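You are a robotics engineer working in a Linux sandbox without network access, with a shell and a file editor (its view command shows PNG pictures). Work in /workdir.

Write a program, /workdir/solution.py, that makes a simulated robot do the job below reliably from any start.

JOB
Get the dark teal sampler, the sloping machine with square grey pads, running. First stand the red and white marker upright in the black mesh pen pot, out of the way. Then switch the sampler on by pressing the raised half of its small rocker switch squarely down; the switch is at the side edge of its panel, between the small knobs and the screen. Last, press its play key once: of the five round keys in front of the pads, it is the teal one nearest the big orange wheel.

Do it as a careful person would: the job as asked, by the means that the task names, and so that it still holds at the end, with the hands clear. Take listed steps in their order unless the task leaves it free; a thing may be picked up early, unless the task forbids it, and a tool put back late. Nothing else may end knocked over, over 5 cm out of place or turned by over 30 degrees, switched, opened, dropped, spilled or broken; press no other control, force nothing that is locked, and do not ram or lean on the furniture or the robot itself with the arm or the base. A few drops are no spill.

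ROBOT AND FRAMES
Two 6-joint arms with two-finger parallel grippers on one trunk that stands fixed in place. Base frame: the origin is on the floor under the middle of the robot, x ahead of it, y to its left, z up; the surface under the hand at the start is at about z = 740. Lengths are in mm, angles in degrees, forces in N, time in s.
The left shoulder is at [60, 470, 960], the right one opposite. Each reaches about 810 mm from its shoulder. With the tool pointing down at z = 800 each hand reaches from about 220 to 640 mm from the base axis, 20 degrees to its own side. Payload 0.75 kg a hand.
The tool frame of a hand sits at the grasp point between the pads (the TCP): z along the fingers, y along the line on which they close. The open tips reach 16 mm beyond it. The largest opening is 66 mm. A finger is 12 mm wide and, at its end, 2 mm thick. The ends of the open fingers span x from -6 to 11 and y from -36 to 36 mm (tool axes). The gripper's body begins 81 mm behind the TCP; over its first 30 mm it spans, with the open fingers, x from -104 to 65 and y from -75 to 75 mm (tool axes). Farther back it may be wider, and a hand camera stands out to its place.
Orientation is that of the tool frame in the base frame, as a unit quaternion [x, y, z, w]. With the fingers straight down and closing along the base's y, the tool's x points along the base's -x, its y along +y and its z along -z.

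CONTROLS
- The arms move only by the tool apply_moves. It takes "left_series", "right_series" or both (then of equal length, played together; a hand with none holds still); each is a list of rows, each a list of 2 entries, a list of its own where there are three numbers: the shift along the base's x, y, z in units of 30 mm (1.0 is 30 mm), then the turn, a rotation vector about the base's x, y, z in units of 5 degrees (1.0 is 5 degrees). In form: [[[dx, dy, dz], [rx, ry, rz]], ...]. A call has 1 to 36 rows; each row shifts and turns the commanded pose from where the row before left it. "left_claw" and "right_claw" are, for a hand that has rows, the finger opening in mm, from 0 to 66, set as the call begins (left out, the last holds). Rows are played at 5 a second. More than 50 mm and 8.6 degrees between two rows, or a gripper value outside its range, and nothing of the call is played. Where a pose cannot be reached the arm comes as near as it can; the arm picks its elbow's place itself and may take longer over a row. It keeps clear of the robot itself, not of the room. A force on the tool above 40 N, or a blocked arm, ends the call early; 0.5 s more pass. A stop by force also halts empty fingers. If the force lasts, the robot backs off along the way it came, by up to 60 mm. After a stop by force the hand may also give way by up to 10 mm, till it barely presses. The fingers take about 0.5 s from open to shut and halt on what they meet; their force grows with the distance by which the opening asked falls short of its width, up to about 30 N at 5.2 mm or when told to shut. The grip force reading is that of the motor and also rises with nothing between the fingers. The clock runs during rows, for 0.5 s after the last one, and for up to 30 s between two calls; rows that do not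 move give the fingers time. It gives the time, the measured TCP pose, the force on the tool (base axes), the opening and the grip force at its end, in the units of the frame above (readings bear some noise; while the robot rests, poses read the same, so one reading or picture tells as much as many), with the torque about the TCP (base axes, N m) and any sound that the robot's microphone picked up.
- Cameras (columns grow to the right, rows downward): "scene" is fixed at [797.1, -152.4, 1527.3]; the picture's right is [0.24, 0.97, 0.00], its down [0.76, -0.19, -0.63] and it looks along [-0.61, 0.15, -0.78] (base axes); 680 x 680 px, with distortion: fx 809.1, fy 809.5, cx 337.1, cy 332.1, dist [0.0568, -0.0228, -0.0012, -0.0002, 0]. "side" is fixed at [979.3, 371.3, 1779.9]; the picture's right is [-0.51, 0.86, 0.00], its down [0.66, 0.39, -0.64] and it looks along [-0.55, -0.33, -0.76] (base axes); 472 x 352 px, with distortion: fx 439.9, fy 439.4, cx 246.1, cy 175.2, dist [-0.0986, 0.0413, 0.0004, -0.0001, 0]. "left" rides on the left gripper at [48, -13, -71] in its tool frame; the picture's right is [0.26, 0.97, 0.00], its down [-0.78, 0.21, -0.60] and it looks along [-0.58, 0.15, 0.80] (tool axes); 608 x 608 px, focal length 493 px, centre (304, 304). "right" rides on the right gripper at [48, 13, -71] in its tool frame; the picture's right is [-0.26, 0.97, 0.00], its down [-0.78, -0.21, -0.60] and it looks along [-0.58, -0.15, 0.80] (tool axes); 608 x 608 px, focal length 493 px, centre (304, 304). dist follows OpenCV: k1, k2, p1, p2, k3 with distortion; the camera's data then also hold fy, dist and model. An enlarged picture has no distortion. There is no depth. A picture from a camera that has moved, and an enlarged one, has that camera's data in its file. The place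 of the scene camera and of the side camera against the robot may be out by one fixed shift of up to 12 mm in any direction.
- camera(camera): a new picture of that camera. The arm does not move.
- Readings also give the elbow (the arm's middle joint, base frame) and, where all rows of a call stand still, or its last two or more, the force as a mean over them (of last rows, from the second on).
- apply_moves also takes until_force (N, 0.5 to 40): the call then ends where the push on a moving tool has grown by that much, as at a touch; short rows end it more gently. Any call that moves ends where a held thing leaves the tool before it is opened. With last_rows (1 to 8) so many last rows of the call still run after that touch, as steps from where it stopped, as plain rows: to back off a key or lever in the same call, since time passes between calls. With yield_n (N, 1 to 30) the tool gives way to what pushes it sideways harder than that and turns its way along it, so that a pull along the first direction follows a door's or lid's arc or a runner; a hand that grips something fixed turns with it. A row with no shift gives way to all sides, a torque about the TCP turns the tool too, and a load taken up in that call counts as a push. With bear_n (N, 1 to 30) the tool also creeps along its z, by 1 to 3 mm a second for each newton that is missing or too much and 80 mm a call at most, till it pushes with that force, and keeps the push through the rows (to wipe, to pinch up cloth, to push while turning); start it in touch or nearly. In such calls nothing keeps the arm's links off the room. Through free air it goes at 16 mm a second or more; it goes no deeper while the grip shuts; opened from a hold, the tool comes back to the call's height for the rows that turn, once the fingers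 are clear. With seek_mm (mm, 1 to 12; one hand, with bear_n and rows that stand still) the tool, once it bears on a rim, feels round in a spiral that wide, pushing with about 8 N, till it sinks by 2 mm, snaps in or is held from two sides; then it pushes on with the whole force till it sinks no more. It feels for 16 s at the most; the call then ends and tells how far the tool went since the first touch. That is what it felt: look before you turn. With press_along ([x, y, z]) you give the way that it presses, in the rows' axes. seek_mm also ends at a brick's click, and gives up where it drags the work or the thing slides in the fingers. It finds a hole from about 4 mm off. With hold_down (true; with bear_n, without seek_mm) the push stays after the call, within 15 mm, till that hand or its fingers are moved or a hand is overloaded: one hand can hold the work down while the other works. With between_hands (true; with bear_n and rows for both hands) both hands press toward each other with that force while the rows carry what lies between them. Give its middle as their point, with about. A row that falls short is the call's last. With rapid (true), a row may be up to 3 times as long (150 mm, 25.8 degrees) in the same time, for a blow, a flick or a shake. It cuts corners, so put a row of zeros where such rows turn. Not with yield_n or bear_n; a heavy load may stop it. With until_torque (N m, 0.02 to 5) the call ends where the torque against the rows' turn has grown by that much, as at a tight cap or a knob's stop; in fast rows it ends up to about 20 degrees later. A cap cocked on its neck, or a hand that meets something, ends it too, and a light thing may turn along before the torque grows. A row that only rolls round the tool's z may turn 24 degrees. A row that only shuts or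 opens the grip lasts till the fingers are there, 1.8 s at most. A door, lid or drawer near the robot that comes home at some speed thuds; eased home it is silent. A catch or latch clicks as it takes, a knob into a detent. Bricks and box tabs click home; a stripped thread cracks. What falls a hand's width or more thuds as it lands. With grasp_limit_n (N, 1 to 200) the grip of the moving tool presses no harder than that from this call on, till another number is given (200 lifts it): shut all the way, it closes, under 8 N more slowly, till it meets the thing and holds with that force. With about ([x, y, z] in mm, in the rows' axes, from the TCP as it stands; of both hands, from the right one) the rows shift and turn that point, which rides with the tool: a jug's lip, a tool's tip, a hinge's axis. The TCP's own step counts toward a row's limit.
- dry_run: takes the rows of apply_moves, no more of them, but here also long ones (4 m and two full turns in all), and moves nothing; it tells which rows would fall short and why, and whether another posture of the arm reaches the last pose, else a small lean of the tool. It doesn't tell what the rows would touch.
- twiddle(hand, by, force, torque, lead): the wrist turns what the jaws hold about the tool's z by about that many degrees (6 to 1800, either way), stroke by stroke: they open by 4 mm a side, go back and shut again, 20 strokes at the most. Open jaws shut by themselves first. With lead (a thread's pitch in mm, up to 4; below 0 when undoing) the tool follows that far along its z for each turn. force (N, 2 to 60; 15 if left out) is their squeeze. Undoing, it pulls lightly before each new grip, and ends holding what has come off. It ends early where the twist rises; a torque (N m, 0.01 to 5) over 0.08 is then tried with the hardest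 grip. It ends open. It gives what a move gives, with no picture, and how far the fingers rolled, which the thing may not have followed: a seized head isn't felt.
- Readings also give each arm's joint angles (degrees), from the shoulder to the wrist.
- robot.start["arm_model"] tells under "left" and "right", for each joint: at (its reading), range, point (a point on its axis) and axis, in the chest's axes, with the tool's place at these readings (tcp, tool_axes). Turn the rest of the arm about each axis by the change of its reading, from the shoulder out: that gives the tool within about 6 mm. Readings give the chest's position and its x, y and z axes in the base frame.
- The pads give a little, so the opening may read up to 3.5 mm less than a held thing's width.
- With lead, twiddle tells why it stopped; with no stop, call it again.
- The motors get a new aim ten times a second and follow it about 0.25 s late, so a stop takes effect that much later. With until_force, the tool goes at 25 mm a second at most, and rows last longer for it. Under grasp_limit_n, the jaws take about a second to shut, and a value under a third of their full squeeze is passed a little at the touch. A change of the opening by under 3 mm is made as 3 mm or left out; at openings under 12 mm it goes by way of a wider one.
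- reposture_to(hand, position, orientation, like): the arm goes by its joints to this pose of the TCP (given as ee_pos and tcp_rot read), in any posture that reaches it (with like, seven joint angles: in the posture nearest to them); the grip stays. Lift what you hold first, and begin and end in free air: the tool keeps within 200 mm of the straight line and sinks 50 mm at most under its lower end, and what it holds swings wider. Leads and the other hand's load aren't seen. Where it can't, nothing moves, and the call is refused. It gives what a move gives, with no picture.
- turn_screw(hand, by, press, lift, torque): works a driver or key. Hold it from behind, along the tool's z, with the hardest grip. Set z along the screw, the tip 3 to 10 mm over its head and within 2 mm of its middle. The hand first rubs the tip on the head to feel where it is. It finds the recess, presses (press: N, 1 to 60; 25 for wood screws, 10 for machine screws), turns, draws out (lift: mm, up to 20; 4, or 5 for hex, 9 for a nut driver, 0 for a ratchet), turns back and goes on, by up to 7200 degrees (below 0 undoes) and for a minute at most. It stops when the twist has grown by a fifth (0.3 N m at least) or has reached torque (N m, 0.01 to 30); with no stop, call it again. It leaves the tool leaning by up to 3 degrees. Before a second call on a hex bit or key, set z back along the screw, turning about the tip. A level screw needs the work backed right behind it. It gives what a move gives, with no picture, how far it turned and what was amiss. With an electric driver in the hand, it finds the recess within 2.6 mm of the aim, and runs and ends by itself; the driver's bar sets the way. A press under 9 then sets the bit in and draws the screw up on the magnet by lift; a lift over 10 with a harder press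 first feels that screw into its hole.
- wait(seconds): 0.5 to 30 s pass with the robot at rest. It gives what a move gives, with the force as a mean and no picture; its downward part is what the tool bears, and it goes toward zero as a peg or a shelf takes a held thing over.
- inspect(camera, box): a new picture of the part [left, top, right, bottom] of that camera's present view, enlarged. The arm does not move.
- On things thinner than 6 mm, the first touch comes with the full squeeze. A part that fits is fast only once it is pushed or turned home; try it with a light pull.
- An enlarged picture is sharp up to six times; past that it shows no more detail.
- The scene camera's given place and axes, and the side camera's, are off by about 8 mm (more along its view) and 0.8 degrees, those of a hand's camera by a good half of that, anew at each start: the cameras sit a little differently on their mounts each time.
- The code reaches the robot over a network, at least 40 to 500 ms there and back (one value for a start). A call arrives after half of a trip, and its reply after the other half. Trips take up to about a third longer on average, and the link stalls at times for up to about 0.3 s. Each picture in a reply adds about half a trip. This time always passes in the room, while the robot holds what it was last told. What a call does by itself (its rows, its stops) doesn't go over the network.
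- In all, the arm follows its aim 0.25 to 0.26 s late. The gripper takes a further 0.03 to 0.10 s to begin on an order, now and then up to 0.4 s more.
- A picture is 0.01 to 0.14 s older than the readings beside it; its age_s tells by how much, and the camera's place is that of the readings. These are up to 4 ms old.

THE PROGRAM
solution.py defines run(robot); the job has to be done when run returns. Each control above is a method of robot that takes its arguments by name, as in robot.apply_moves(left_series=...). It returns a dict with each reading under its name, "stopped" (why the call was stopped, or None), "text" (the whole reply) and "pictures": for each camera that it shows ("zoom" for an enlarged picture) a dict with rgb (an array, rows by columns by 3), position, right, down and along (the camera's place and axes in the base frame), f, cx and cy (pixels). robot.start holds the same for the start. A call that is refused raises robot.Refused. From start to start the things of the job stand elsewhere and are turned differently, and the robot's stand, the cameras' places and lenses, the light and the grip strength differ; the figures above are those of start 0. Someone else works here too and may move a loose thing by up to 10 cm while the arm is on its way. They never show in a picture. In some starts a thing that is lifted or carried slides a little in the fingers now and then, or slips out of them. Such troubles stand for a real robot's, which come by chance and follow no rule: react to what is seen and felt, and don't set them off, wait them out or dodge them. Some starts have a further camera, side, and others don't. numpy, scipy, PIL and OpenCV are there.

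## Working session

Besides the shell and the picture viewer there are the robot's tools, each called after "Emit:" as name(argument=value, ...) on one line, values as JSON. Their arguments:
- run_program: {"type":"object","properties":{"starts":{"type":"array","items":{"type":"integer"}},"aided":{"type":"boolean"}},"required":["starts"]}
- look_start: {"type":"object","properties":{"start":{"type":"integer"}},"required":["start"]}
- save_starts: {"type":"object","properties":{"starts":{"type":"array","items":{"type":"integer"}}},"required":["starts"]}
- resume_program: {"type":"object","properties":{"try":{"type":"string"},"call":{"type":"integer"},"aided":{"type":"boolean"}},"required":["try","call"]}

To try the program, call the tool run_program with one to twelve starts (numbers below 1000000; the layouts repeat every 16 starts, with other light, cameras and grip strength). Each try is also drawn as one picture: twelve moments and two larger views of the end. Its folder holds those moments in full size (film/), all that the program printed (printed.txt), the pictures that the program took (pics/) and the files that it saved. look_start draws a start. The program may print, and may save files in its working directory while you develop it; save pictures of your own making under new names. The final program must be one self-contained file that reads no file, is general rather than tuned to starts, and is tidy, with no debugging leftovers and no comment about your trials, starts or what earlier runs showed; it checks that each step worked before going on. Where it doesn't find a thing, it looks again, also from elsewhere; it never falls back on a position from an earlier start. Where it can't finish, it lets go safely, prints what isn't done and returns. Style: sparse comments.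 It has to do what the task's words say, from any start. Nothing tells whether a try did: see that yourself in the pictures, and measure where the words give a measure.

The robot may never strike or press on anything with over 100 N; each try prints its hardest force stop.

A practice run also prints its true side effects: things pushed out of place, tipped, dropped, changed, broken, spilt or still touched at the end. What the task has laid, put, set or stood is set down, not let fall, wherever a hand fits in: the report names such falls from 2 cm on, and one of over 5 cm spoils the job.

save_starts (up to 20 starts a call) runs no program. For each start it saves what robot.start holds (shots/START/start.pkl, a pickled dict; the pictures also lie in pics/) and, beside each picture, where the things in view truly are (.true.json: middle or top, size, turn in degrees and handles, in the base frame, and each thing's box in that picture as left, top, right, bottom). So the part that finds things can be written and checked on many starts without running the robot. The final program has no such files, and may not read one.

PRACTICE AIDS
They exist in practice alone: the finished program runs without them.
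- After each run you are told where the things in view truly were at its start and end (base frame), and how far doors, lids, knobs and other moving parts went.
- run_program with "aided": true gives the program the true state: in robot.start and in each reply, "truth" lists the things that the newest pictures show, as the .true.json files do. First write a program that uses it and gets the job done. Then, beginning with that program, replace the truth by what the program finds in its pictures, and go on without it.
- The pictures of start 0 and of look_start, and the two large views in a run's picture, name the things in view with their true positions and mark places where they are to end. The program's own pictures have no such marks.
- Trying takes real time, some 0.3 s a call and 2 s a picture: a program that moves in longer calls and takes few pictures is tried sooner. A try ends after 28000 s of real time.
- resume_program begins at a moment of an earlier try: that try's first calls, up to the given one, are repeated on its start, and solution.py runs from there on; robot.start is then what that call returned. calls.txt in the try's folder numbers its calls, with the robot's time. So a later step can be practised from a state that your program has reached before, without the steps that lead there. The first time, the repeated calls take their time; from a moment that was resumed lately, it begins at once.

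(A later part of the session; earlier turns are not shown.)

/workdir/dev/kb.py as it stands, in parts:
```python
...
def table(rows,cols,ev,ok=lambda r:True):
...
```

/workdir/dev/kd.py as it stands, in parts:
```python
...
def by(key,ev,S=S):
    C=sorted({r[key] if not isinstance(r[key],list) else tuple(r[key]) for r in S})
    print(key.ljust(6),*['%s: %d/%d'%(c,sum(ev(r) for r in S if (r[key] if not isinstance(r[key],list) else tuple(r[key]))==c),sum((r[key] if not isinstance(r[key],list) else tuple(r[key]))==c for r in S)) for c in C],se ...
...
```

```bash
cd /workdir; ls; ls dev; ls runs | tail -12; cat build.sh; wc -l src/*.py
```

```text
build.sh
dev
pics
runs
shots
solution.py
src
start0
view
ba.py
cam.py
cover.py
e1.py
e2.py
e3.py
e4.py
err.py
err2.py
f1.py
f2.py
f3.py
fake.py
final_a.py
fing.py
fr.py
fr2.py
fr3.py
g.py
g2.py
g3.py
held.pkl
held.py
held2.py
held3.py
hv.py
hv2.py
hv3.py
hv4.py
hv5.py
k1.py
k2.py
k3.py
k4.py
k5.py
ka.py
kb.py
kc.py
kd.py
kin.py
lag.py
lg.py
lift.py
lying.pkl
m1.py
m2.py
montage.py
n.sh
panel.py
paths.py
pics.py
ref.pkl
scr.py
show.py
spy.py
src_v1
src_v2
src_v3
src_v4
st.py
t1.py
t2.py
t3.py
t4.py
t5.py
t6.py
t7.py
t8.py
truth.py
x1.py
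x2.py
x3.py
x4.py
xlib.py
y1.py
038_start4
038_start7
038_start9
039_start0
039_start1
039_start106
039_start7
039_start9
040_start0
040_start1
040_start7
040_start9
#!/bin/bash
# usage: build.sh [extra dev files]
cd /workdir; cat src/*.py "$@" > solution.py; python3 -m py_compile solution.py && rm -rf __pycache__; wc -l solution.py
  171 src/10_base.py
  128 src/20_panel.py
  143 src/30_things.py
  364 src/40_arm.py
  116 src/45_plans.py
  352 src/50_job.py
 1274 total
```

```bash
cd /workdir/dev; cat kd.py; echo ------; cat k5.py; echo -----; python3 -c "import sys; sys.argv=['x','040']; from kd import *; [by(k,D) for k in ('run','af')]; [by(k,U) for k in ('run','af','up')]; table('run','up',U,lambda r:r['d']>0); table('af','up',U,lambda r:r['d']>0)"
```

```text
from kb import *
S=[r for r in R if r['d']>0]
def by(key,ev,S=S):
    C=sorted({r[key] if not isinstance(r[key],list) else tuple(r[key]) for r in S})
    print(key.ljust(6),*['%s: %d/%d'%(c,sum(ev(r) for r in S if (r[key] if not isinstance(r[key],list) else tuple(r[key]))==c),sum((r[key] if not isinstance(r[key],list) else tuple(r[key]))==c for r in S)) for c in C],sep='  ')
D=lambda r:r['d']>1; U=lambda r:r['u']>0
if __name__=='__main__':
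    print('DOWN'); [by(k,D) for k in ('run','style','af','as_','dv','depth')]
    print('UP'); [by(k,U) for k in ('run','style','af','as_','depth','bf','bs','uv')]
    print('NO CLICK'); [by(k,lambda r:r['d']==0,R) for k in ('af','depth')]
    table('af','bf',U,lambda r:r['d']>0); table('uv','bf',U,lambda r:r['d']>0); table('bs','bf',U,lambda r:r['d']>0); table('as_','af',D,lambda r:r['d']>0)
    for af in sorted({r['af'] for r in R}):
        T=[r for r in R if r['af']==af]; print(af,'low',np.mean([r['low'] for r in T],0),np.std([r['low'] for r in T],0),'F',np.mean([r['F'] for r in T],0),'dq',np.mean([r['dq'] for r in T],0))
------


def run(robot):
    import json
    job = Job(robot)
    job.find_sampler()
    arm = job.arms[1]
    job.make_way(arm); job.calibrate(arm)
    desk = job.desk; n = desk.axes[:, 2]; target = desk.on_panel(PLAY_KEY)
    rng = np.random.default_rng(int(abs(robot.start['left_ee_pos'][0]) * 10) + SEED)
    res = []
    arm.claw = WIDE
    def pick(x): return x[rng.integers(len(x))]
    def play_aims(aims, **kw):
        aims = [arm.aim] + list(aims); aims.append(aims[-1])
        poses = [arm.pose(a) for a in aims]
        rows = [[((b - a) / 30).tolist(), (rotvec(B @ A.T) / (5 * DEG)).tolist()] for (a, A), (b, B) in zip(poses, poses[1:])]
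        for i in range(0, len(rows), 36):
            st = arm.take(robot.apply_moves(right_series=rows[i:i + 36], **kw))
            if st: arm.anchored = False; break
        arm.aim = aims[-1]
        return st
    r = target - arm.shoulder; r = unit(r - n * (r @ n)); B = np.c_[r, np.cross(n, r), n]
    for block in range(BLOCKS):
        style = STYLES[block % len(STYLES)]
        cost, axes, tip = press_plan(arm, PLAY_KEY, [(0, *style)])
        if axes is None: continue
        touch0 = target - axes @ tip
        f = unit(axes[:, 2] - n * (axes[:, 2] @ n)); s = np.cross(n, f) * np.sign(tip[1])
        if block == 0: print('radial in f,s', r @ f, r @ s)
        arm.look_at(target + rng.normal(size=3) * 40, 300)
        arm.travel(arm.solve(touch0 + 50 * n, axes))
        for rep in range(REPS):
            touch = touch0 + desk.axes @ np.r_[rng.normal(size=2) * 0.7, rng.normal() * 0.5]
            af, dv, depth, (um, uv) = map(pick, (AF, DV, DEPTH, UPS))
            way = -n + af * r
            try:
                for h in (27, 8): arm.line(touch - h * way, axes, 10, free=h < 20)
            except Unfinished: break
            at, turned = arm.pose(); above = (at - touch) @ n
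            if above < 3.5 or np.linalg.norm(at + above * way - touch0) > 3.5: continue
            arm.clicks = 0; q0 = arm.posture
            st = arm.follow(arm.straight(at + (above + depth) * way, turned, dv), free=False)
            d, F = arm.clicks, SPY.last['right_force']; arm.clicks = 0
            p, R, P, S = arm.chain(arm.posture); low = (p + R @ tip - target) @ B; q1 = arm.posture; lead = arm.aim - arm.read
            if st:
                arm.line(touch + 40 * n, axes, free=False); continue
            J = np.cross(S, p + R @ tip - P) @ B
            js = [1] if 'sh' in um else [0, 1, 2]
            dq = np.zeros(6); dq[js] = 1 / J[1, 2] if len(js) == 1 else np.linalg.solve(J[js].T, UP)
            rest = arm.read + arm.lags(arm.posture, 0)
            sense = np.where(np.abs(dq) * 25 > 0.3 * DEG, np.sign(dq), 0)
            edge = arm.read + arm.lags(arm.posture, sense); band = (edge - rest)[1] / dq[1]
            if uv > 45:
                aims = [edge + (uv - 2 * band) * dq]
            elif um.startswith('late'):
                first = rest.copy(); first[1] = arm.aim[1]
                aims = list(between(arm.aim, first, np.abs(first - arm.aim).max() / 1.9))
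                aims += [first + (edge + 10 * dq - first) * k for k in between(0, 1, uv / (2 * band + 13))]
            else:
                aims = list(between(arm.aim, rest, np.abs(rest - arm.aim).max() / 1.9))
                aims += [rest + (edge - rest) * min(h / band, 1) + max(h - band, 0) * dq for h in between(0, band + 10, uv)]
            st2 = play_aims(aims, rapid=True) if uv > 45 else play_aims(aims); arm.sense = sense
            p2, R2 = arm.pose(); end = (p2 + R2 @ tip - target) @ B
            if end[2] < 1.5: arm.line(touch - 27 * way, axes, 10, free=False)
            u = arm.clicks; arm.clicks = 0
            res.append(dict(style=style, af=af, dv=dv, depth=depth, up=(um, uv), d=d, u=u, F=(F @ B).tolist(), low=low.tolist(), st=bool(st), st2=bool(st2), rep=rep,
                            off=((at + turned @ tip - target) @ B).tolist(), end=end.tolist(), rest=((rest - arm.read) / DEG).tolist(),
                            dq=((q1 - q0) / DEG).tolist(), dq2=((arm.posture - q1) / DEG).tolist(), lead=(lead / DEG).tolist(), lag=(arm.lag / DEG).tolist()))
            del SPY.log[1:]; del NOTES[:]
        arm.line(touch0 + 50 * n, axes, free=False)
        json.dump(res, open('res.json', 'w'))


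SEED = 0
STYLES = [(25, 21)]
AF, DV, DEPTH = [-0.15, -0.3], [1], [5]
UPS = [('sh', 1.2), ('sh', 4), ('sh', 70), ('se', 1.2), ('se', 4), ('se', 70)]
BLOCKS, REPS = 9, 20
-----
run     040_start0: 3/171  040_start1: 3/166  040_start7: 0/174  040_start9: 1/167
af      -0.3: 1/331  -0.15: 6/347
run     040_start0: 10/171  040_start1: 4/166  040_start7: 27/174  040_start9: 50/167
af      -0.3: 57/331  -0.15: 34/347
up      ('se', 1.2): 21/101  ('se', 4): 30/127  ('se', 70): 28/120  ('sh', 1.2): 5/111  ('sh', 4): 7/120  ('sh', 70): 0/99
                   ['se', 1.2]   ['se', 4]     ['se', 70]    ['sh', 1.2]   ['sh', 4]     ['sh', 70]    all
040_start0         3/22          2/28          0/28          2/35          3/30          0/28          10/171       
040_start1         0/28          0/31          3/34          0/26          1/25          0/22          4/166        
040_start7         8/23          11/29         6/32          1/26          1/38          0/26          27/174       
040_start9         10/28         17/39         19/26         2/24          2/27          0/23          50/167       
all                21/101        30/127        28/120        5/111         7/120         0/99          91/678       
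                   ['se', 1.2]   ['se', 4]     ['se', 70]    ['sh', 1.2]   ['sh', 4]     ['sh', 70]    all
-0.15              8/52          12/60         9/59          2/64          3/57          0/55          34/347       
-0.3               13/49         18/67         19/61         3/47          4/63          0/44          57/331       
all                21/101        30/127        28/120        5/111         7/120         0/99          91/678       
```

```bash
cd /workdir; cat src/10_base.py src/40_arm.py
```

```text
"""Stand the marker in the pen pot, switch the sampler on and press its play key.

Lengths are in mm and angles in radians. Each arm calibrates its joints and its camera on
the sampler's panel and on its own fingertips, and then works from what that camera sees.
"""
from contextlib import suppress
from itertools import chain, product

import cv2
import numpy as np
from scipy.optimize import least_squares, minimize
from scipy.spatial import cKDTree
from scipy.spatial.transform import Rotation

DEG = np.pi / 180
UP = np.array([0.0, 0.0, 1.0])
TABLE_GUESS, REACH = 740.0, 680.0

MARKER_LENGTH, MARKER_RADIUS = 135.0, 9.0
# Red tail, white barrel and red cap, each as places along the marker with their radii
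MARKER_PARTS = [((-67.5, 8.2), (-59.5, 8.2)), ((-59.5, 8.2), (21.5, 8.2)), ((21.5, 8.5), (62, 8.9), (67.5, 7))]
POT_RADIUS, POT_HEIGHT, POT_FLOOR = 40.0, 98.0, 4.0
GLASS_RADIUS, GLASS_HEIGHT = 45.0, 120.0

# Panel frame: origin on the panel under the switch, x to the screen, z out of the panel.
PANEL_SLOPE, PANEL_HEIGHT = 5.75 * DEG, 78.0
ROCKER = np.array([6.0, 0.0, 8.0])
PLAY_KEY = np.array([-140.0, -170.0, 5.4])
SCREEN = np.array([(x, y, 0.95 * (x - 33)) for x in range(48, 74, 4) for y in range(-240, -59, 10)])
SCREEN_SIGHT = np.array([0.0, -150.0, 15.0])
# Ways to press, as cost, forward tilt and sideways lean. A key bounces least under a fingertip's corner.
ROCKER_STYLES = [(0.6 * np.hypot(*way), *way) for way in product(range(0, 46, 4), range(-24, 25, 6))]
KEY_STYLES = [(0, 25, 21), (8, 15, 25), (11, -15, 25), (18, 35, 15)]
# Keys, pads, knobs and wheel: x, y, half width, corner radius, foot z, top z
CONTROLS = np.array(
    [(x, y, r, r, 0.4, 3.3) for x, r in ((-141, 5.8), (-115, 5.6)) for y in (-59, -81, -103, -125)]
    + [(5, y, 5.6, 5.6, 0.5, 3.4) for y in (-72, -98, -124)]
    + [(-140, -170 - 40 * i, 8.75, 8.75, 0.3, 5.35) for i in range(5)]
    + [(x, -170 - 40 * i, 16.45, 8.7, 0.3, 6.0) for x in (0, -45, -90) for i in range(5)]
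    + [(x, y, 6.65, 6.65, 20.8, 20.8) for x, y in ((-60, 0), (-60, -37), (-10, -37))]
    + [(-123, -17, 15.55, 15.55, 16.9, 16.9)], float)
CONTROL_CENTRES = np.c_[CONTROLS[:, :2], CONTROLS[:, 4:6].mean(1)]
PADS = CONTROL_CENTRES[CONTROLS[:, 2] > CONTROLS[:, 3]]
LANDMARKS = CONTROLS[:, 1] > -150  # the pads repeat, so only these tell one row from the next
PANEL_MIDDLE = np.array([-80.0, -110.0, 0.0])
# Solids as lowest corner, highest corner and rise along x: the body, its knobs and sliders,
# the screen, the hull of the side cheek, and all that stands behind.
SAMPLER_SOLIDS = [((-198, -380, -99), (110, 35, 6), 0), ((-150, -135, 0), (-48, 12, 22), 0),
                  ((-50, -135, 0), (2, -25, 22), 0), ((30, -380, -99), (110, 35, -22), 0.95),
                  ((-195, 19, -99), (110, 35, 39), 0.18), ((105, -999, -99), (999, 120, 330), 0)]

# The robot: the edge of its stand (base frame) and its hand (tool frame; finger y from the pad).
STAND_FRONT, STAND_TOP = 180.0, 833.0
HAND_BOXES = [[(-20, -75, -100), (20, 75, -76)], [(-38, -22, -135), (20, 22, -100)],
              [(-112, -25, -140), (-62, 25, -92)], [(40, -28, -92), (68, 28, -65)],
              [(-32, -32, -235), (32, 32, -135)]]
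HAND = np.array([p for low, high in HAND_BOXES
                 for p in product(*(np.linspace(a, b, 2 + (b - a) // 30) for a, b in zip(low, high)))])
FINGER_SECTIONS = np.array([list(product(*section)) for section in (
    [(-1.5, 8.1), (0, 2.2), (15.4,)], [(-9, 13.7), (2, 10.8), (-4,)], [(-27, 27), (7, 22), (-50,)])])
CARRIAGE = np.array([(x, y, z) for x, z in ((-45, -72), (20, -65)) for y in (13, 22)])
FINGER_TIP = FINGER_SECTIONS[0]
FINGER_SHANK = np.linspace(FINGER_SECTIONS[1], FINGER_SECTIONS[2], 8).reshape(-1, 3)
FINGER_HULL = np.r_[FINGER_TIP, FINGER_SHANK, CARRIAGE]
FINGER_EDGES = np.array([[(8.15, 2.65, 15.35), (12.15, 10.77, -4)], [(8.15, 0, 15.35), (-1.45, -0.1, 15.3)],
                         [(-1.45, -0.1, 15.3), (-12.35, 2.96, -14)]])
WIDE, AJAR = 66.0, 42.0
NO_POINTS = np.zeros((0, 3))
STILL = [[0, 0, 0], [0, 0, 0]]


class Unfinished(Exception):
    """A step that cannot be completed."""


class Lost(Exception):
    """The marker is not where it was: moved on the desk, or slipped from the fingers."""


def unit(v):
    v = np.asarray(v, float)
    return v / np.linalg.norm(v, axis=-1, keepdims=True)


def rot(vector):
    return cv2.Rodrigues(np.asarray(vector, float))[0]


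def rotvec(matrix):
    return Rotation.from_matrix(matrix).as_rotvec()


def heading(angle):
    return np.stack([np.cos(angle), np.sin(angle), np.zeros_like(angle, dtype=float)], -1)


def frame(z, x):
    """Axes with the given z, and x as near to the given one as it can be."""
    z = unit(z)
    x = unit(x - z * (x @ z))
    return np.c_[x, np.cross(z, x), z]


def panel_axes(yaw):
    return rot(yaw * UP) @ rot([0, -PANEL_SLOPE, 0])


def sample(image, uv):
    """Bilinear values of an image at pixel places of any shape; NaN outside it."""
    flat = np.nan_to_num(uv.reshape(-1, 2), nan=-9).clip(-9, 9999).astype(np.float32)
    rows = np.resize(flat, (len(flat) // 1024 + 1, 1024, 2))
    values = cv2.remap(image, rows, None, cv2.INTER_LINEAR, borderValue=(np.nan,) * 4)
    return values.reshape(-1, *image.shape[2:])[:len(flat)].reshape(uv.shape[:-1] + image.shape[2:])


class View:
    """A picture with its camera's place and lens."""

    def __init__(self, picture):
        self.rgb = np.asarray(picture["rgb"])[..., :3].astype(np.float32)
        self.position = np.array(picture["position"], float)
        self.axes = Rotation.from_matrix(np.c_[picture["right"], picture["down"], picture["along"]]).as_matrix()
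        self.f = picture["f"]
        self.lens = np.array([[self.f, 0, picture["cx"]], [0, picture.get("fy", self.f), picture["cy"]], [0, 0, 1]])
        self.dist = np.array(picture.get("dist", np.zeros(5)), float)
        self.colour = cv2.GaussianBlur(self.rgb, (0, 0), 1.0)
        self.tone = np.log(self.colour @ np.float32([0.25, 0.5, 0.25]) + 8)
        self.hidden = np.zeros(self.tone.shape, np.uint8)

    def pixels(self, local):
        with np.errstate(all="ignore"):
            n = local[..., :2] / local[..., 2:]
            r2 = (n ** 2).sum(-1, keepdims=True)
            n = n * (1 + self.dist[0] * r2 + self.dist[1] * r2 ** 2)
            n = np.where((local[..., 2:] > 1) & (r2 < 1.5), n, np.nan)
        return n * np.diag(self.lens)[:2] + self.lens[:2, 2]

    def project(self, points):
        return self.pixels((points - self.position) @ self.axes)

    def at(self, image, points):
        return sample(image, self.project(points))

    def fill(self, image, points, value):
        """Paint the outline of a convex solid into an image."""
        uv = self.project(points)
        uv = uv[np.isfinite(uv[:, 0])].clip(-3000, 3000)
        if len(uv):
            cv2.fillConvexPoly(image, cv2.convexHull((16 * uv).astype(np.int32)), value, shift=4)

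    def hide(self, solids):
        mask = np.zeros_like(self.hidden)
        for points in solids:
            self.fill(mask, points, 1)
        self.hidden |= cv2.dilate(mask, np.ones((15, 15), np.uint8))

    def shown(self):
        return np.where(self.hidden, np.float32(np.nan), self.tone)

    def rays(self, uv):
        n = cv2.undistortPoints(np.array(uv, float).reshape(-1, 1, 2), self.lens, self.dist)[:, 0]
        return unit(np.c_[n, np.ones(len(n))] @ self.axes.T)

    def red(self, least=0.27):
        """Redness from 0 to 1. Glare leaves a red thing only pink, and wood is too yellow to count."""
        r, g, b = self.colour.transpose(2, 0, 1) + 6
        return np.clip(0.5 + ((r - g - np.maximum(g - b, (b - g) / 2)) / r - least) / 0.16, 0, 1)

    def yellow(self):
        r, g, b = self.colour.transpose(2, 0, 1) + 4
        return ((g > 1.7 * b) & (r < 1.4 * g) & (r > 0.9 * g) & (g > 50)).astype(np.float32)


# ---------------------------------------------------------------- desk and arms

class Desk:
    """What is known of the sampler and of the tall things near it."""

    def __init__(self):
        self.table = TABLE_GUESS
        self.origin = self.axes = self.yaw = self.pot = None
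        self.glasses = []

    def set_sampler(self, origin, yaw):
        self.origin, self.yaw, self.axes = origin, yaw, panel_axes(yaw)
        self.table = origin[2] - PANEL_HEIGHT

    def on_panel(self, points):
        return self.origin + points @ self.axes.T

    def room(self, points):
        """The least gap between these points and anything solid."""
        height = points[:, 2] - self.table
        gaps = [height, np.maximum(points[:, 0] - STAND_FRONT, points[:, 2] - STAND_TOP)]
        cylinders = [(glass, GLASS_RADIUS + 15, GLASS_HEIGHT) for glass in self.glasses]
        if self.pot is not None:
            cylinders.append((self.pot, POT_RADIUS, POT_HEIGHT))
        for foot, radius, top in cylinders:
            gaps.append(np.maximum(np.linalg.norm((points - foot)[:, :2], axis=1) - radius, height - top))
        if self.origin is not None:
            local = (points - self.origin) @ self.axes
            for low, high, rise in SAMPLER_SOLIDS:
                sheared = local - rise * local[:, :1] * UP
                gaps.append(np.maximum(low - local, sheared - high).max(1))
        return np.min(gaps)


def both_fingers(points, opening):
    points = points + [0, opening / 2, 0]
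    return np.r_[points, points * [1, -1, 1]]


def between(start, end, step):
    """Evenly spaced points after start and up to end, no coordinate changing by more than step."""
    return np.linspace(start, end, 1 + max(1, int(np.ceil(np.max(np.abs(end - start) / step)))))[1:]


class Arm:
    """One arm and its camera. Postures are true joint angles: the readings plus their offsets."""

    LEVERS = np.array([600, 600, 450, 200, 250, 150])
    ERROR_SPREAD = np.r_[[2.5 * DEG] * 6, [0.7 * DEG] * 3, [5.0] * 3]
    DRAWN_IN = np.array([0, -15, 105, 0, 0, 0]) * DEG
    # A stretched arm reads its friction as a great force unless shoulder and elbow pull back in turn.
    FOLD = np.array([(0, -19, -1, 0, 0, 0), (0, -17, 22, 0, 0, 0)]) * DEG

    def __init__(self, robot, side, desk):
        self.robot, self.side, self.desk = robot, side, desk
        start = robot.start
        model, view = start["arm_model"][side], View(start["pictures"][side])
        chest, trunk = np.array(start["chest position"]), np.transpose(start["chest axes"])
        self.jointed = [low < high for low, high in model["range"]]
        self.zero, self.limits = (np.array(model[key])[self.jointed] * DEG for key in ("at", "range"))
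        self.spins = unit(np.array(model["axis"])[self.jointed] @ trunk.T)
        self.pivots = np.array(model["point"])[self.jointed] @ trunk.T + chest
        self.shoulder = self.pivots[1]
        position = chest + trunk @ model["tcp"]
        axes = Rotation.from_matrix(trunk @ np.transpose(model["tool_axes"])).as_matrix()
        self.tool = position, axes
        self.mount = (view.position - position) @ axes, axes.T @ view.axes
        self.errors = np.zeros(12)  # joint offsets, then the turn and shift of the camera
        self.sightings, self.finger_marks = [], None
        self.read, self.aim, self.anchored = self.zero, self.zero, False
        self.claw, self.opening, self.load = WIDE, start[side + "_opening"], NO_POINTS
        self.clicks = 0
        # Per joint, the aim leads the reading by a sag and by friction in the sense of its last move.
        self.lag = np.array([(0, 0.17), (-1.7, 1.3), (-0.3, 0.4), (0, 0.15), (0, 0.17), (0, 0.18)]) * DEG
        self.doubt = np.array([np.diag([0.5, 0.25]) ** 2 * band ** 2 for band in self.lag[:, 1]])
        self.sense = np.zeros(6)

    @property
    def posture(self):
        return self.read + self.errors[:6]

    def chain(self, q):
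        """Position and axes of the tool, and each joint's point and axis."""
        turn, shift, pivots, spins = np.eye(3), np.zeros(3), [], []
        for pivot, spin, angle in zip(self.pivots, self.spins, q - self.zero):
            pivots.append(turn @ pivot + shift)
            spins.append(turn @ spin)
            turn = turn @ rot(spin * angle)
            shift = pivots[-1] - turn @ pivot
        return turn @ self.tool[0] + shift, turn @ self.tool[1], np.array(pivots), np.array(spins)

    def pose(self, q=None):
        return self.chain(self.posture if q is None else q)[:2]

    def invert(self, position, axes, q):
        for _ in range(40):
            at, turned, pivots, spins = self.chain(q)
            miss = np.r_[position - at, 200 * rotvec(axes @ turned.T)]
            if miss @ miss < 1e-4:
                return q
            slope = np.c_[np.cross(spins, at - pivots), 200 * spins]
            step = np.linalg.solve(slope @ slope.T + 2 * np.eye(6), slope @ miss)
            q = q + step * min(1, 0.4 / np.abs(step).max())
        return None

    def solve(self, position, axes):
        """The elbow-up posture for a pose, if it keeps off the joints' limits and straight positions."""
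        wrist = position + axes @ self.tool[1].T @ (self.pivots[4] - self.tool[0])
        longest = np.linalg.norm(self.pivots[2] - self.shoulder) + np.linalg.norm(self.pivots[4] - self.pivots[2])
        q = self.invert(position, axes, self.zero) if np.linalg.norm(wrist - self.shoulder) < longest else None
        if q is None:
            return None
        if np.sin(q[4]) < 0:
            q = q * [1, 1, 1, 1, -1, 1] + [0, 0, 0, np.pi, 0, np.pi]
        q = (q + np.pi) % (2 * np.pi) - np.pi
        low, high = self.limits.T + [[5 * DEG], [-5 * DEG]] + self.errors[:6]
        return q if (q > low).all() and (q < high).all() and q[2] > 32 * DEG and q[4] > 14 * DEG else None

    def clearance(self, q, opening, extra=NO_POINTS):
        """The hand's least gap to the desk and to its own arm; the fingertips count only as extra points."""
        position, axes, pivots, _ = self.chain(q)
        local = np.r_[HAND, both_fingers(FINGER_SHANK, opening), extra]
        points = position + local @ axes.T
        column = np.linalg.norm((points - self.shoulder)[:, :2], axis=1).min() - 130
        front, back = points[local[:, 2] > -134] - pivots[4], unit(pivots[2] - pivots[4])
        forearm = front - np.maximum(front @ back, 0)[:, None] * back
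        return min(self.desk.room(points), column, 3 * (np.linalg.norm(forearm, axis=1).min() - 35))

    def gap(self, q):
        """The clearance with the fingertips and with what they hold."""
        return self.clearance(q, self.claw, np.r_[both_fingers(FINGER_TIP, self.claw), self.load])

    def route(self, goal):
        """A way through the joints to a posture, lifted or drawn in as far as needed, and slower with a load."""
        start, step = self.posture, np.minimum(26 / self.LEVERS, 5.5 * DEG) * (0.6 if len(self.load) else 1)
        lead = [start] + [start + bend for bend in self.FOLD if start[2] < min(50 * DEG, goal[2] - 15 * DEG)]
        enough = min(30, self.gap(start) - 3, self.gap(goal) - 3)
        ends, best = np.array([lead[-1], goal]), (-np.inf, None)
        lifted = [ends - [0, lift * DEG, 0, 0, 0, 0] for lift in (4, 8, 14, 22, 32)]
        drawn_in = [ends + (self.DRAWN_IN - ends) * [0, part, part, 0, 0, 0] for part in (0.3, 0.6, 1)]
        for detour in [[], *lifted, *drawn_in]:
            corners = [*lead, *detour, goal]
            path = np.concatenate([between(a, b, step) for a, b in zip(corners, corners[1:])])
            best = max(best, (min(map(self.gap, path)), path), key=lambda way: way[0])
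            if best[0] >= enough:
                break
        if best[0] < min(0, self.gap(start) - 3):
            raise Unfinished(f"the {self.side} arm has no free way")
        return best[1]

    def straight(self, position, axes, step):
        """The postures on the tool's straight way to a pose."""
        path, (start, turned) = [self.posture], self.pose()
        turn = rotvec(axes @ turned.T)
        count = 1 + int(max(np.linalg.norm(position - start) / step, np.linalg.norm(turn) / (4 * DEG)))
        for part in np.arange(1, count + 1) / count:
            path.append(self.invert(start + part * (position - start), rot(part * turn) @ turned, path[-1]))
            if path[-1] is None:
                raise Unfinished(f"the {self.side} arm cannot reach so far")
        return path[1:]

    def take(self, reply):
        """Keep the readings of a reply, and tell why the call was stopped, if it was."""
        rough = np.array(reply[self.side + "_joint angles"])[self.jointed] * DEG
        axes = Rotation.from_quat(reply[self.side + "_tcp_rot"]).as_matrix()
        fine = self.invert(np.array(reply[self.side + "_ee_pos"]), axes, rough)
        self.read = rough if fine is None else fine
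        self.opening = reply[self.side + "_opening"]
        self.clicks += sum(line.count("click") for line in reply["text"].splitlines() if line.startswith("heard"))
        return reply["stopped"]

    def play(self, rows):
        return self.take(self.robot.apply_moves(**{self.side + "_series": rows, self.side + "_claw": self.claw}))

    def grip(self, opening):
        self.claw = float(opening)
        self.play([STILL] * 4)

    def release(self):
        self.load = NO_POINTS
        self.grip(AJAR)

    def check_hold(self):
        if len(self.load) and self.opening < 11:
            self.load = NO_POINTS
            raise Lost

    def anchor(self):
        """Rows only shift the commanded pose, so set it to a known one that leaves the arm where it is."""
        self.aim, self.sense = self.read + self.lags(self.read, 0), np.zeros(6)
        (position, axes), like = self.pose(self.aim), np.zeros(len(self.jointed))
        like[self.jointed] = self.read / DEG
        with suppress(self.robot.Refused):
            self.anchored = not self.take(self.robot.reposture_to(
                hand=self.side, position=position.tolist(), like=like.tolist(),
                orientation=Rotation.from_matrix(axes).as_quat().tolist()))

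    def lag_weights(self, q, sense):
        """The shoulder's sag and friction grow with the reach."""
        load = np.ones(6)
        load[1] = np.linalg.norm((self.chain(q)[2][4] - self.shoulder)[:2]) / 600
        return np.c_[load, load * sense]

    def lags(self, q, sense):
        return (self.lag * self.lag_weights(q, sense)).sum(1)

    def learn_lag(self, moved):
        for j, weights in enumerate(self.lag_weights(self.read, self.sense)):
            size = self.lag[j, 1]
            self.doubt[j] += np.diag([0.3, 0.1]) ** 2 * size ** 2 * min(0.15 + moved / 150, 1.5)
            if abs(self.sense[j]) == 1:
                spread = self.doubt[j] @ weights
                gain = spread / (weights @ spread + (0.05 * size + 0.12 * DEG) ** 2)
                self.lag[j] += gain * (self.aim[j] - self.read[j] - weights @ self.lag[j])
                self.lag[j, 1] = max(self.lag[j, 1], 0.08 * DEG)
                self.doubt[j] -= np.outer(gain, spread)

    def follow(self, path, free=True):
        """Play a list of postures and tell why it was stopped, if it was. Free moves refine the lag."""
        aims, before, last = [self.aim], self.read, self.posture
        for q in path:
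            self.sense, last = np.clip(self.sense + (q - last) / (0.15 * DEG), -1, 1), q
            aim = q - self.errors[:6] + self.lags(q, self.sense)
            (p, a), (p_next, a_next) = self.pose(aims[-1]), self.pose(aim)
            parts = max(np.linalg.norm(p_next - p) / 42, np.linalg.norm(rotvec(a_next @ a.T)) / (7.5 * DEG))
            aims += list(np.linspace(aims[-1], aim, 2 + int(parts))[1:])
        self.aim, poses = aims[-1], [self.pose(aim) for aim in aims]
        rows = [[((p_next - p) / 30).tolist(), (rotvec(a_next @ a.T) / (5 * DEG)).tolist()]
                for (p, a), (p_next, a_next) in zip(poses, poses[1:])] + [STILL]
        for first in range(0, len(rows), 36):
            stopped = self.play(rows[first:first + 36])
            if stopped:
                self.anchored = False
                break
        self.check_hold()
        if free and self.anchored:
            self.learn_lag(np.abs(self.read - before) @ self.LEVERS)
        return stopped

    def move(self, way, free=True):
        """Follow the way that a function gives, anew after a stop, which friction alone can cause."""
        for _ in range(6):
            if not self.anchored:
                self.anchor()
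            stopped = self.follow(way(), free)
            if not stopped:
                return
        raise Unfinished(f"the {self.side} arm is held up ({stopped})")

    def travel(self, goal):
        if goal is None:
            raise Unfinished(f"the {self.side} arm cannot reach so far")
        self.move(lambda: self.route(goal))

    def line(self, position, axes, step=15, free=True):
        self.move(lambda: self.straight(position, axes, step), free)

    def settle(self, position, axes, slack, along=UP):
        """Repeat a straight move till the tool is within the slack across and along a direction."""
        for _ in range(7):
            self.line(position, axes)
            miss = self.pose()[0] - position
            if np.linalg.norm(np.cross(miss, along)) < slack[0] and abs(miss @ along) < slack[1]:
                return

    def poise(self, position, axes, normal):
        """Come to rest just over a place. Steps that all go down leave the friction as it will be in a push."""
        for slack in (1.8, 2.2, 2.6, 3, 3.5):
            self.travel(self.solve(position + 50 * normal, axes))
            for height in (33, 19, 8):
                self.line(position + height * normal, axes)
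            miss = self.pose()[0] - position
            if np.linalg.norm(np.cross(miss, normal)) < slack:
                return
        raise Unfinished(f"the {self.side} hand does not get into place")

    def park(self):
        place = self.shoulder * [1, 0.95, 1] + [270, 0, 125]
        if np.linalg.norm(self.pose()[0] - place) > 70:
            self.travel(self.solve(place, frame(-UP, self.shoulder - place)))

    def camera(self, read, errors):
        position, axes = self.pose(read + errors[:6])
        return position + axes @ (self.mount[0] + errors[9:]), axes @ rot(errors[6:9]) @ self.mount[1]

    def look(self):
        """A picture from the hand, with the camera's place put right."""
        view = View(self.robot.camera(camera=self.side)["pictures"][self.side])
        axes = view.axes @ self.mount[1].T
        read = self.invert(view.position - axes @ self.mount[0], axes, self.read)
        self.read = self.read if read is None else read
        view.position, view.axes = self.camera(self.read, self.errors)
        position, axes = self.pose()
        view.hide(np.split(position + both_fingers(FINGER_HULL, self.opening) @ axes.T, 2))
        return view

    def viewpoints(self, target, distance):
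        """Postures that show the target between the open fingers, or beside their load, with the line of sight."""
        out = unit((target - self.shoulder) * [1, 1, 0])
        spot = [0.3 * np.sign(self.mount[0][1]), -0.42, 1] if len(self.load) else [0, -0.17, 1]
        side, square, found = np.cross(out, UP), frame(-UP, -out), []
        for tilt, swing, roll in product((-25, 0, 20, 40, 58), (-22, 0, 22), range(-160, 161, 40)):
            axes = rot(side * tilt * DEG) @ rot(out * swing * DEG) @ square @ rot(roll * DEG * UP)
            sight = axes @ self.mount[1] @ unit(spot)
            q = self.solve(target - distance * sight - axes @ self.mount[0], axes) if sight[2] < -0.5 else None
            if q is not None and q[2] > 40 * DEG and self.gap(q) > 45:
                found.append((q, sight))
        return found

    def look_at(self, target, distance, seen_from=()):
        """Look steeply at a target, from a posture unlike those given; None if there is none."""
        def cost(viewpoint):
            q, sight = viewpoint
            novelty = min([np.linalg.norm((q - other) * [1, 1.5, 1, 1.5, 1.5, 0.5]) for other in seen_from] + [1.6])
            return np.arccos(-sight[2]) + 0.15 * np.abs(q - self.posture).max() - novelty

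        if not len(self.load):
            self.claw = WIDE
        viewpoints = self.viewpoints(target, distance) or self.viewpoints(target, distance + 90)
        if not viewpoints:
            return None
        self.travel(min(viewpoints, key=cost)[0])
        return self.look()

    def in_camera(self, points, errors):
        """Tool points in the camera's axes."""
        return (points - self.mount[0] - errors[9:]) @ rot(errors[6:9]) @ self.mount[1]

    def mark_fingers(self, view):
        """Keep the outlines of the open fingertips, if they show against a bright ground."""
        part = np.linspace(0.1, 0.9, 9)[:, None]
        way = np.repeat(FINGER_EDGES[:, 1] - FINGER_EDGES[:, 0], 9, 0)
        line = np.repeat(FINGER_EDGES[:, 0], 9, 0) + np.tile(part, (3, 1)) * way
        core = np.tile([2, 4, -4], (len(line), 1))
        points, ahead, inside = (both_fingers(p, self.opening) for p in (line, line + 0.01 * way, core))
        uv, ahead, inside = (view.pixels(self.in_camera(p, self.errors)) for p in (points, ahead, inside))
        normal = unit(ahead - uv)[:, ::-1] * [1, -1]
        normal *= np.sign(((inside - uv) * normal).sum(1))[:, None]
        shifts = np.array(list(product(range(-90, 91, 2), repeat=2)))
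        for finger in np.split(np.arange(len(uv)), 2):
            outer, inner = (sample(view.tone, uv[finger] + shifts[:, None] + d * normal[finger]) for d in (-4, 4))
            uv[finger] += shifts[np.nan_to_num(outer - inner).clip(-0.2, 0.6).sum(1).argmax()]
        offset, height = edge_steps(view.tone, uv, normal, 7)
        good = height > 0.25
        if good.reshape(6, 9).sum(1).min() >= 5:
            self.finger_marks = points[good], view.rays(uv + offset[:, None] * normal)[good] @ view.axes, normal[good]
        return self.finger_marks is not None

    def misfits(self, errors, origin, yaw):
        """How badly these errors and this sampler pose explain all that the camera has seen."""
        parts = [errors / self.ERROR_SPREAD]
        if self.finger_marks:
            points, rays, normal = self.finger_marks
            local = self.in_camera(points, errors)
            parts.append(250 * ((local / local[:, 2:] - rays / rays[:, 2:])[:, :2] * normal).sum(1))
        for read, turn, shift, middle in self.sightings:
            position, axes = self.camera(read, errors)
            local = turn @ middle + shift
            miss = position + axes @ local - origin - panel_axes(yaw) @ middle
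            parts.append(miss / (0.002 * np.linalg.norm(local)))
            parts.append(rotvec(axes @ turn @ panel_axes(yaw).T) / (0.2 * DEG))
        return np.concatenate(parts)
```

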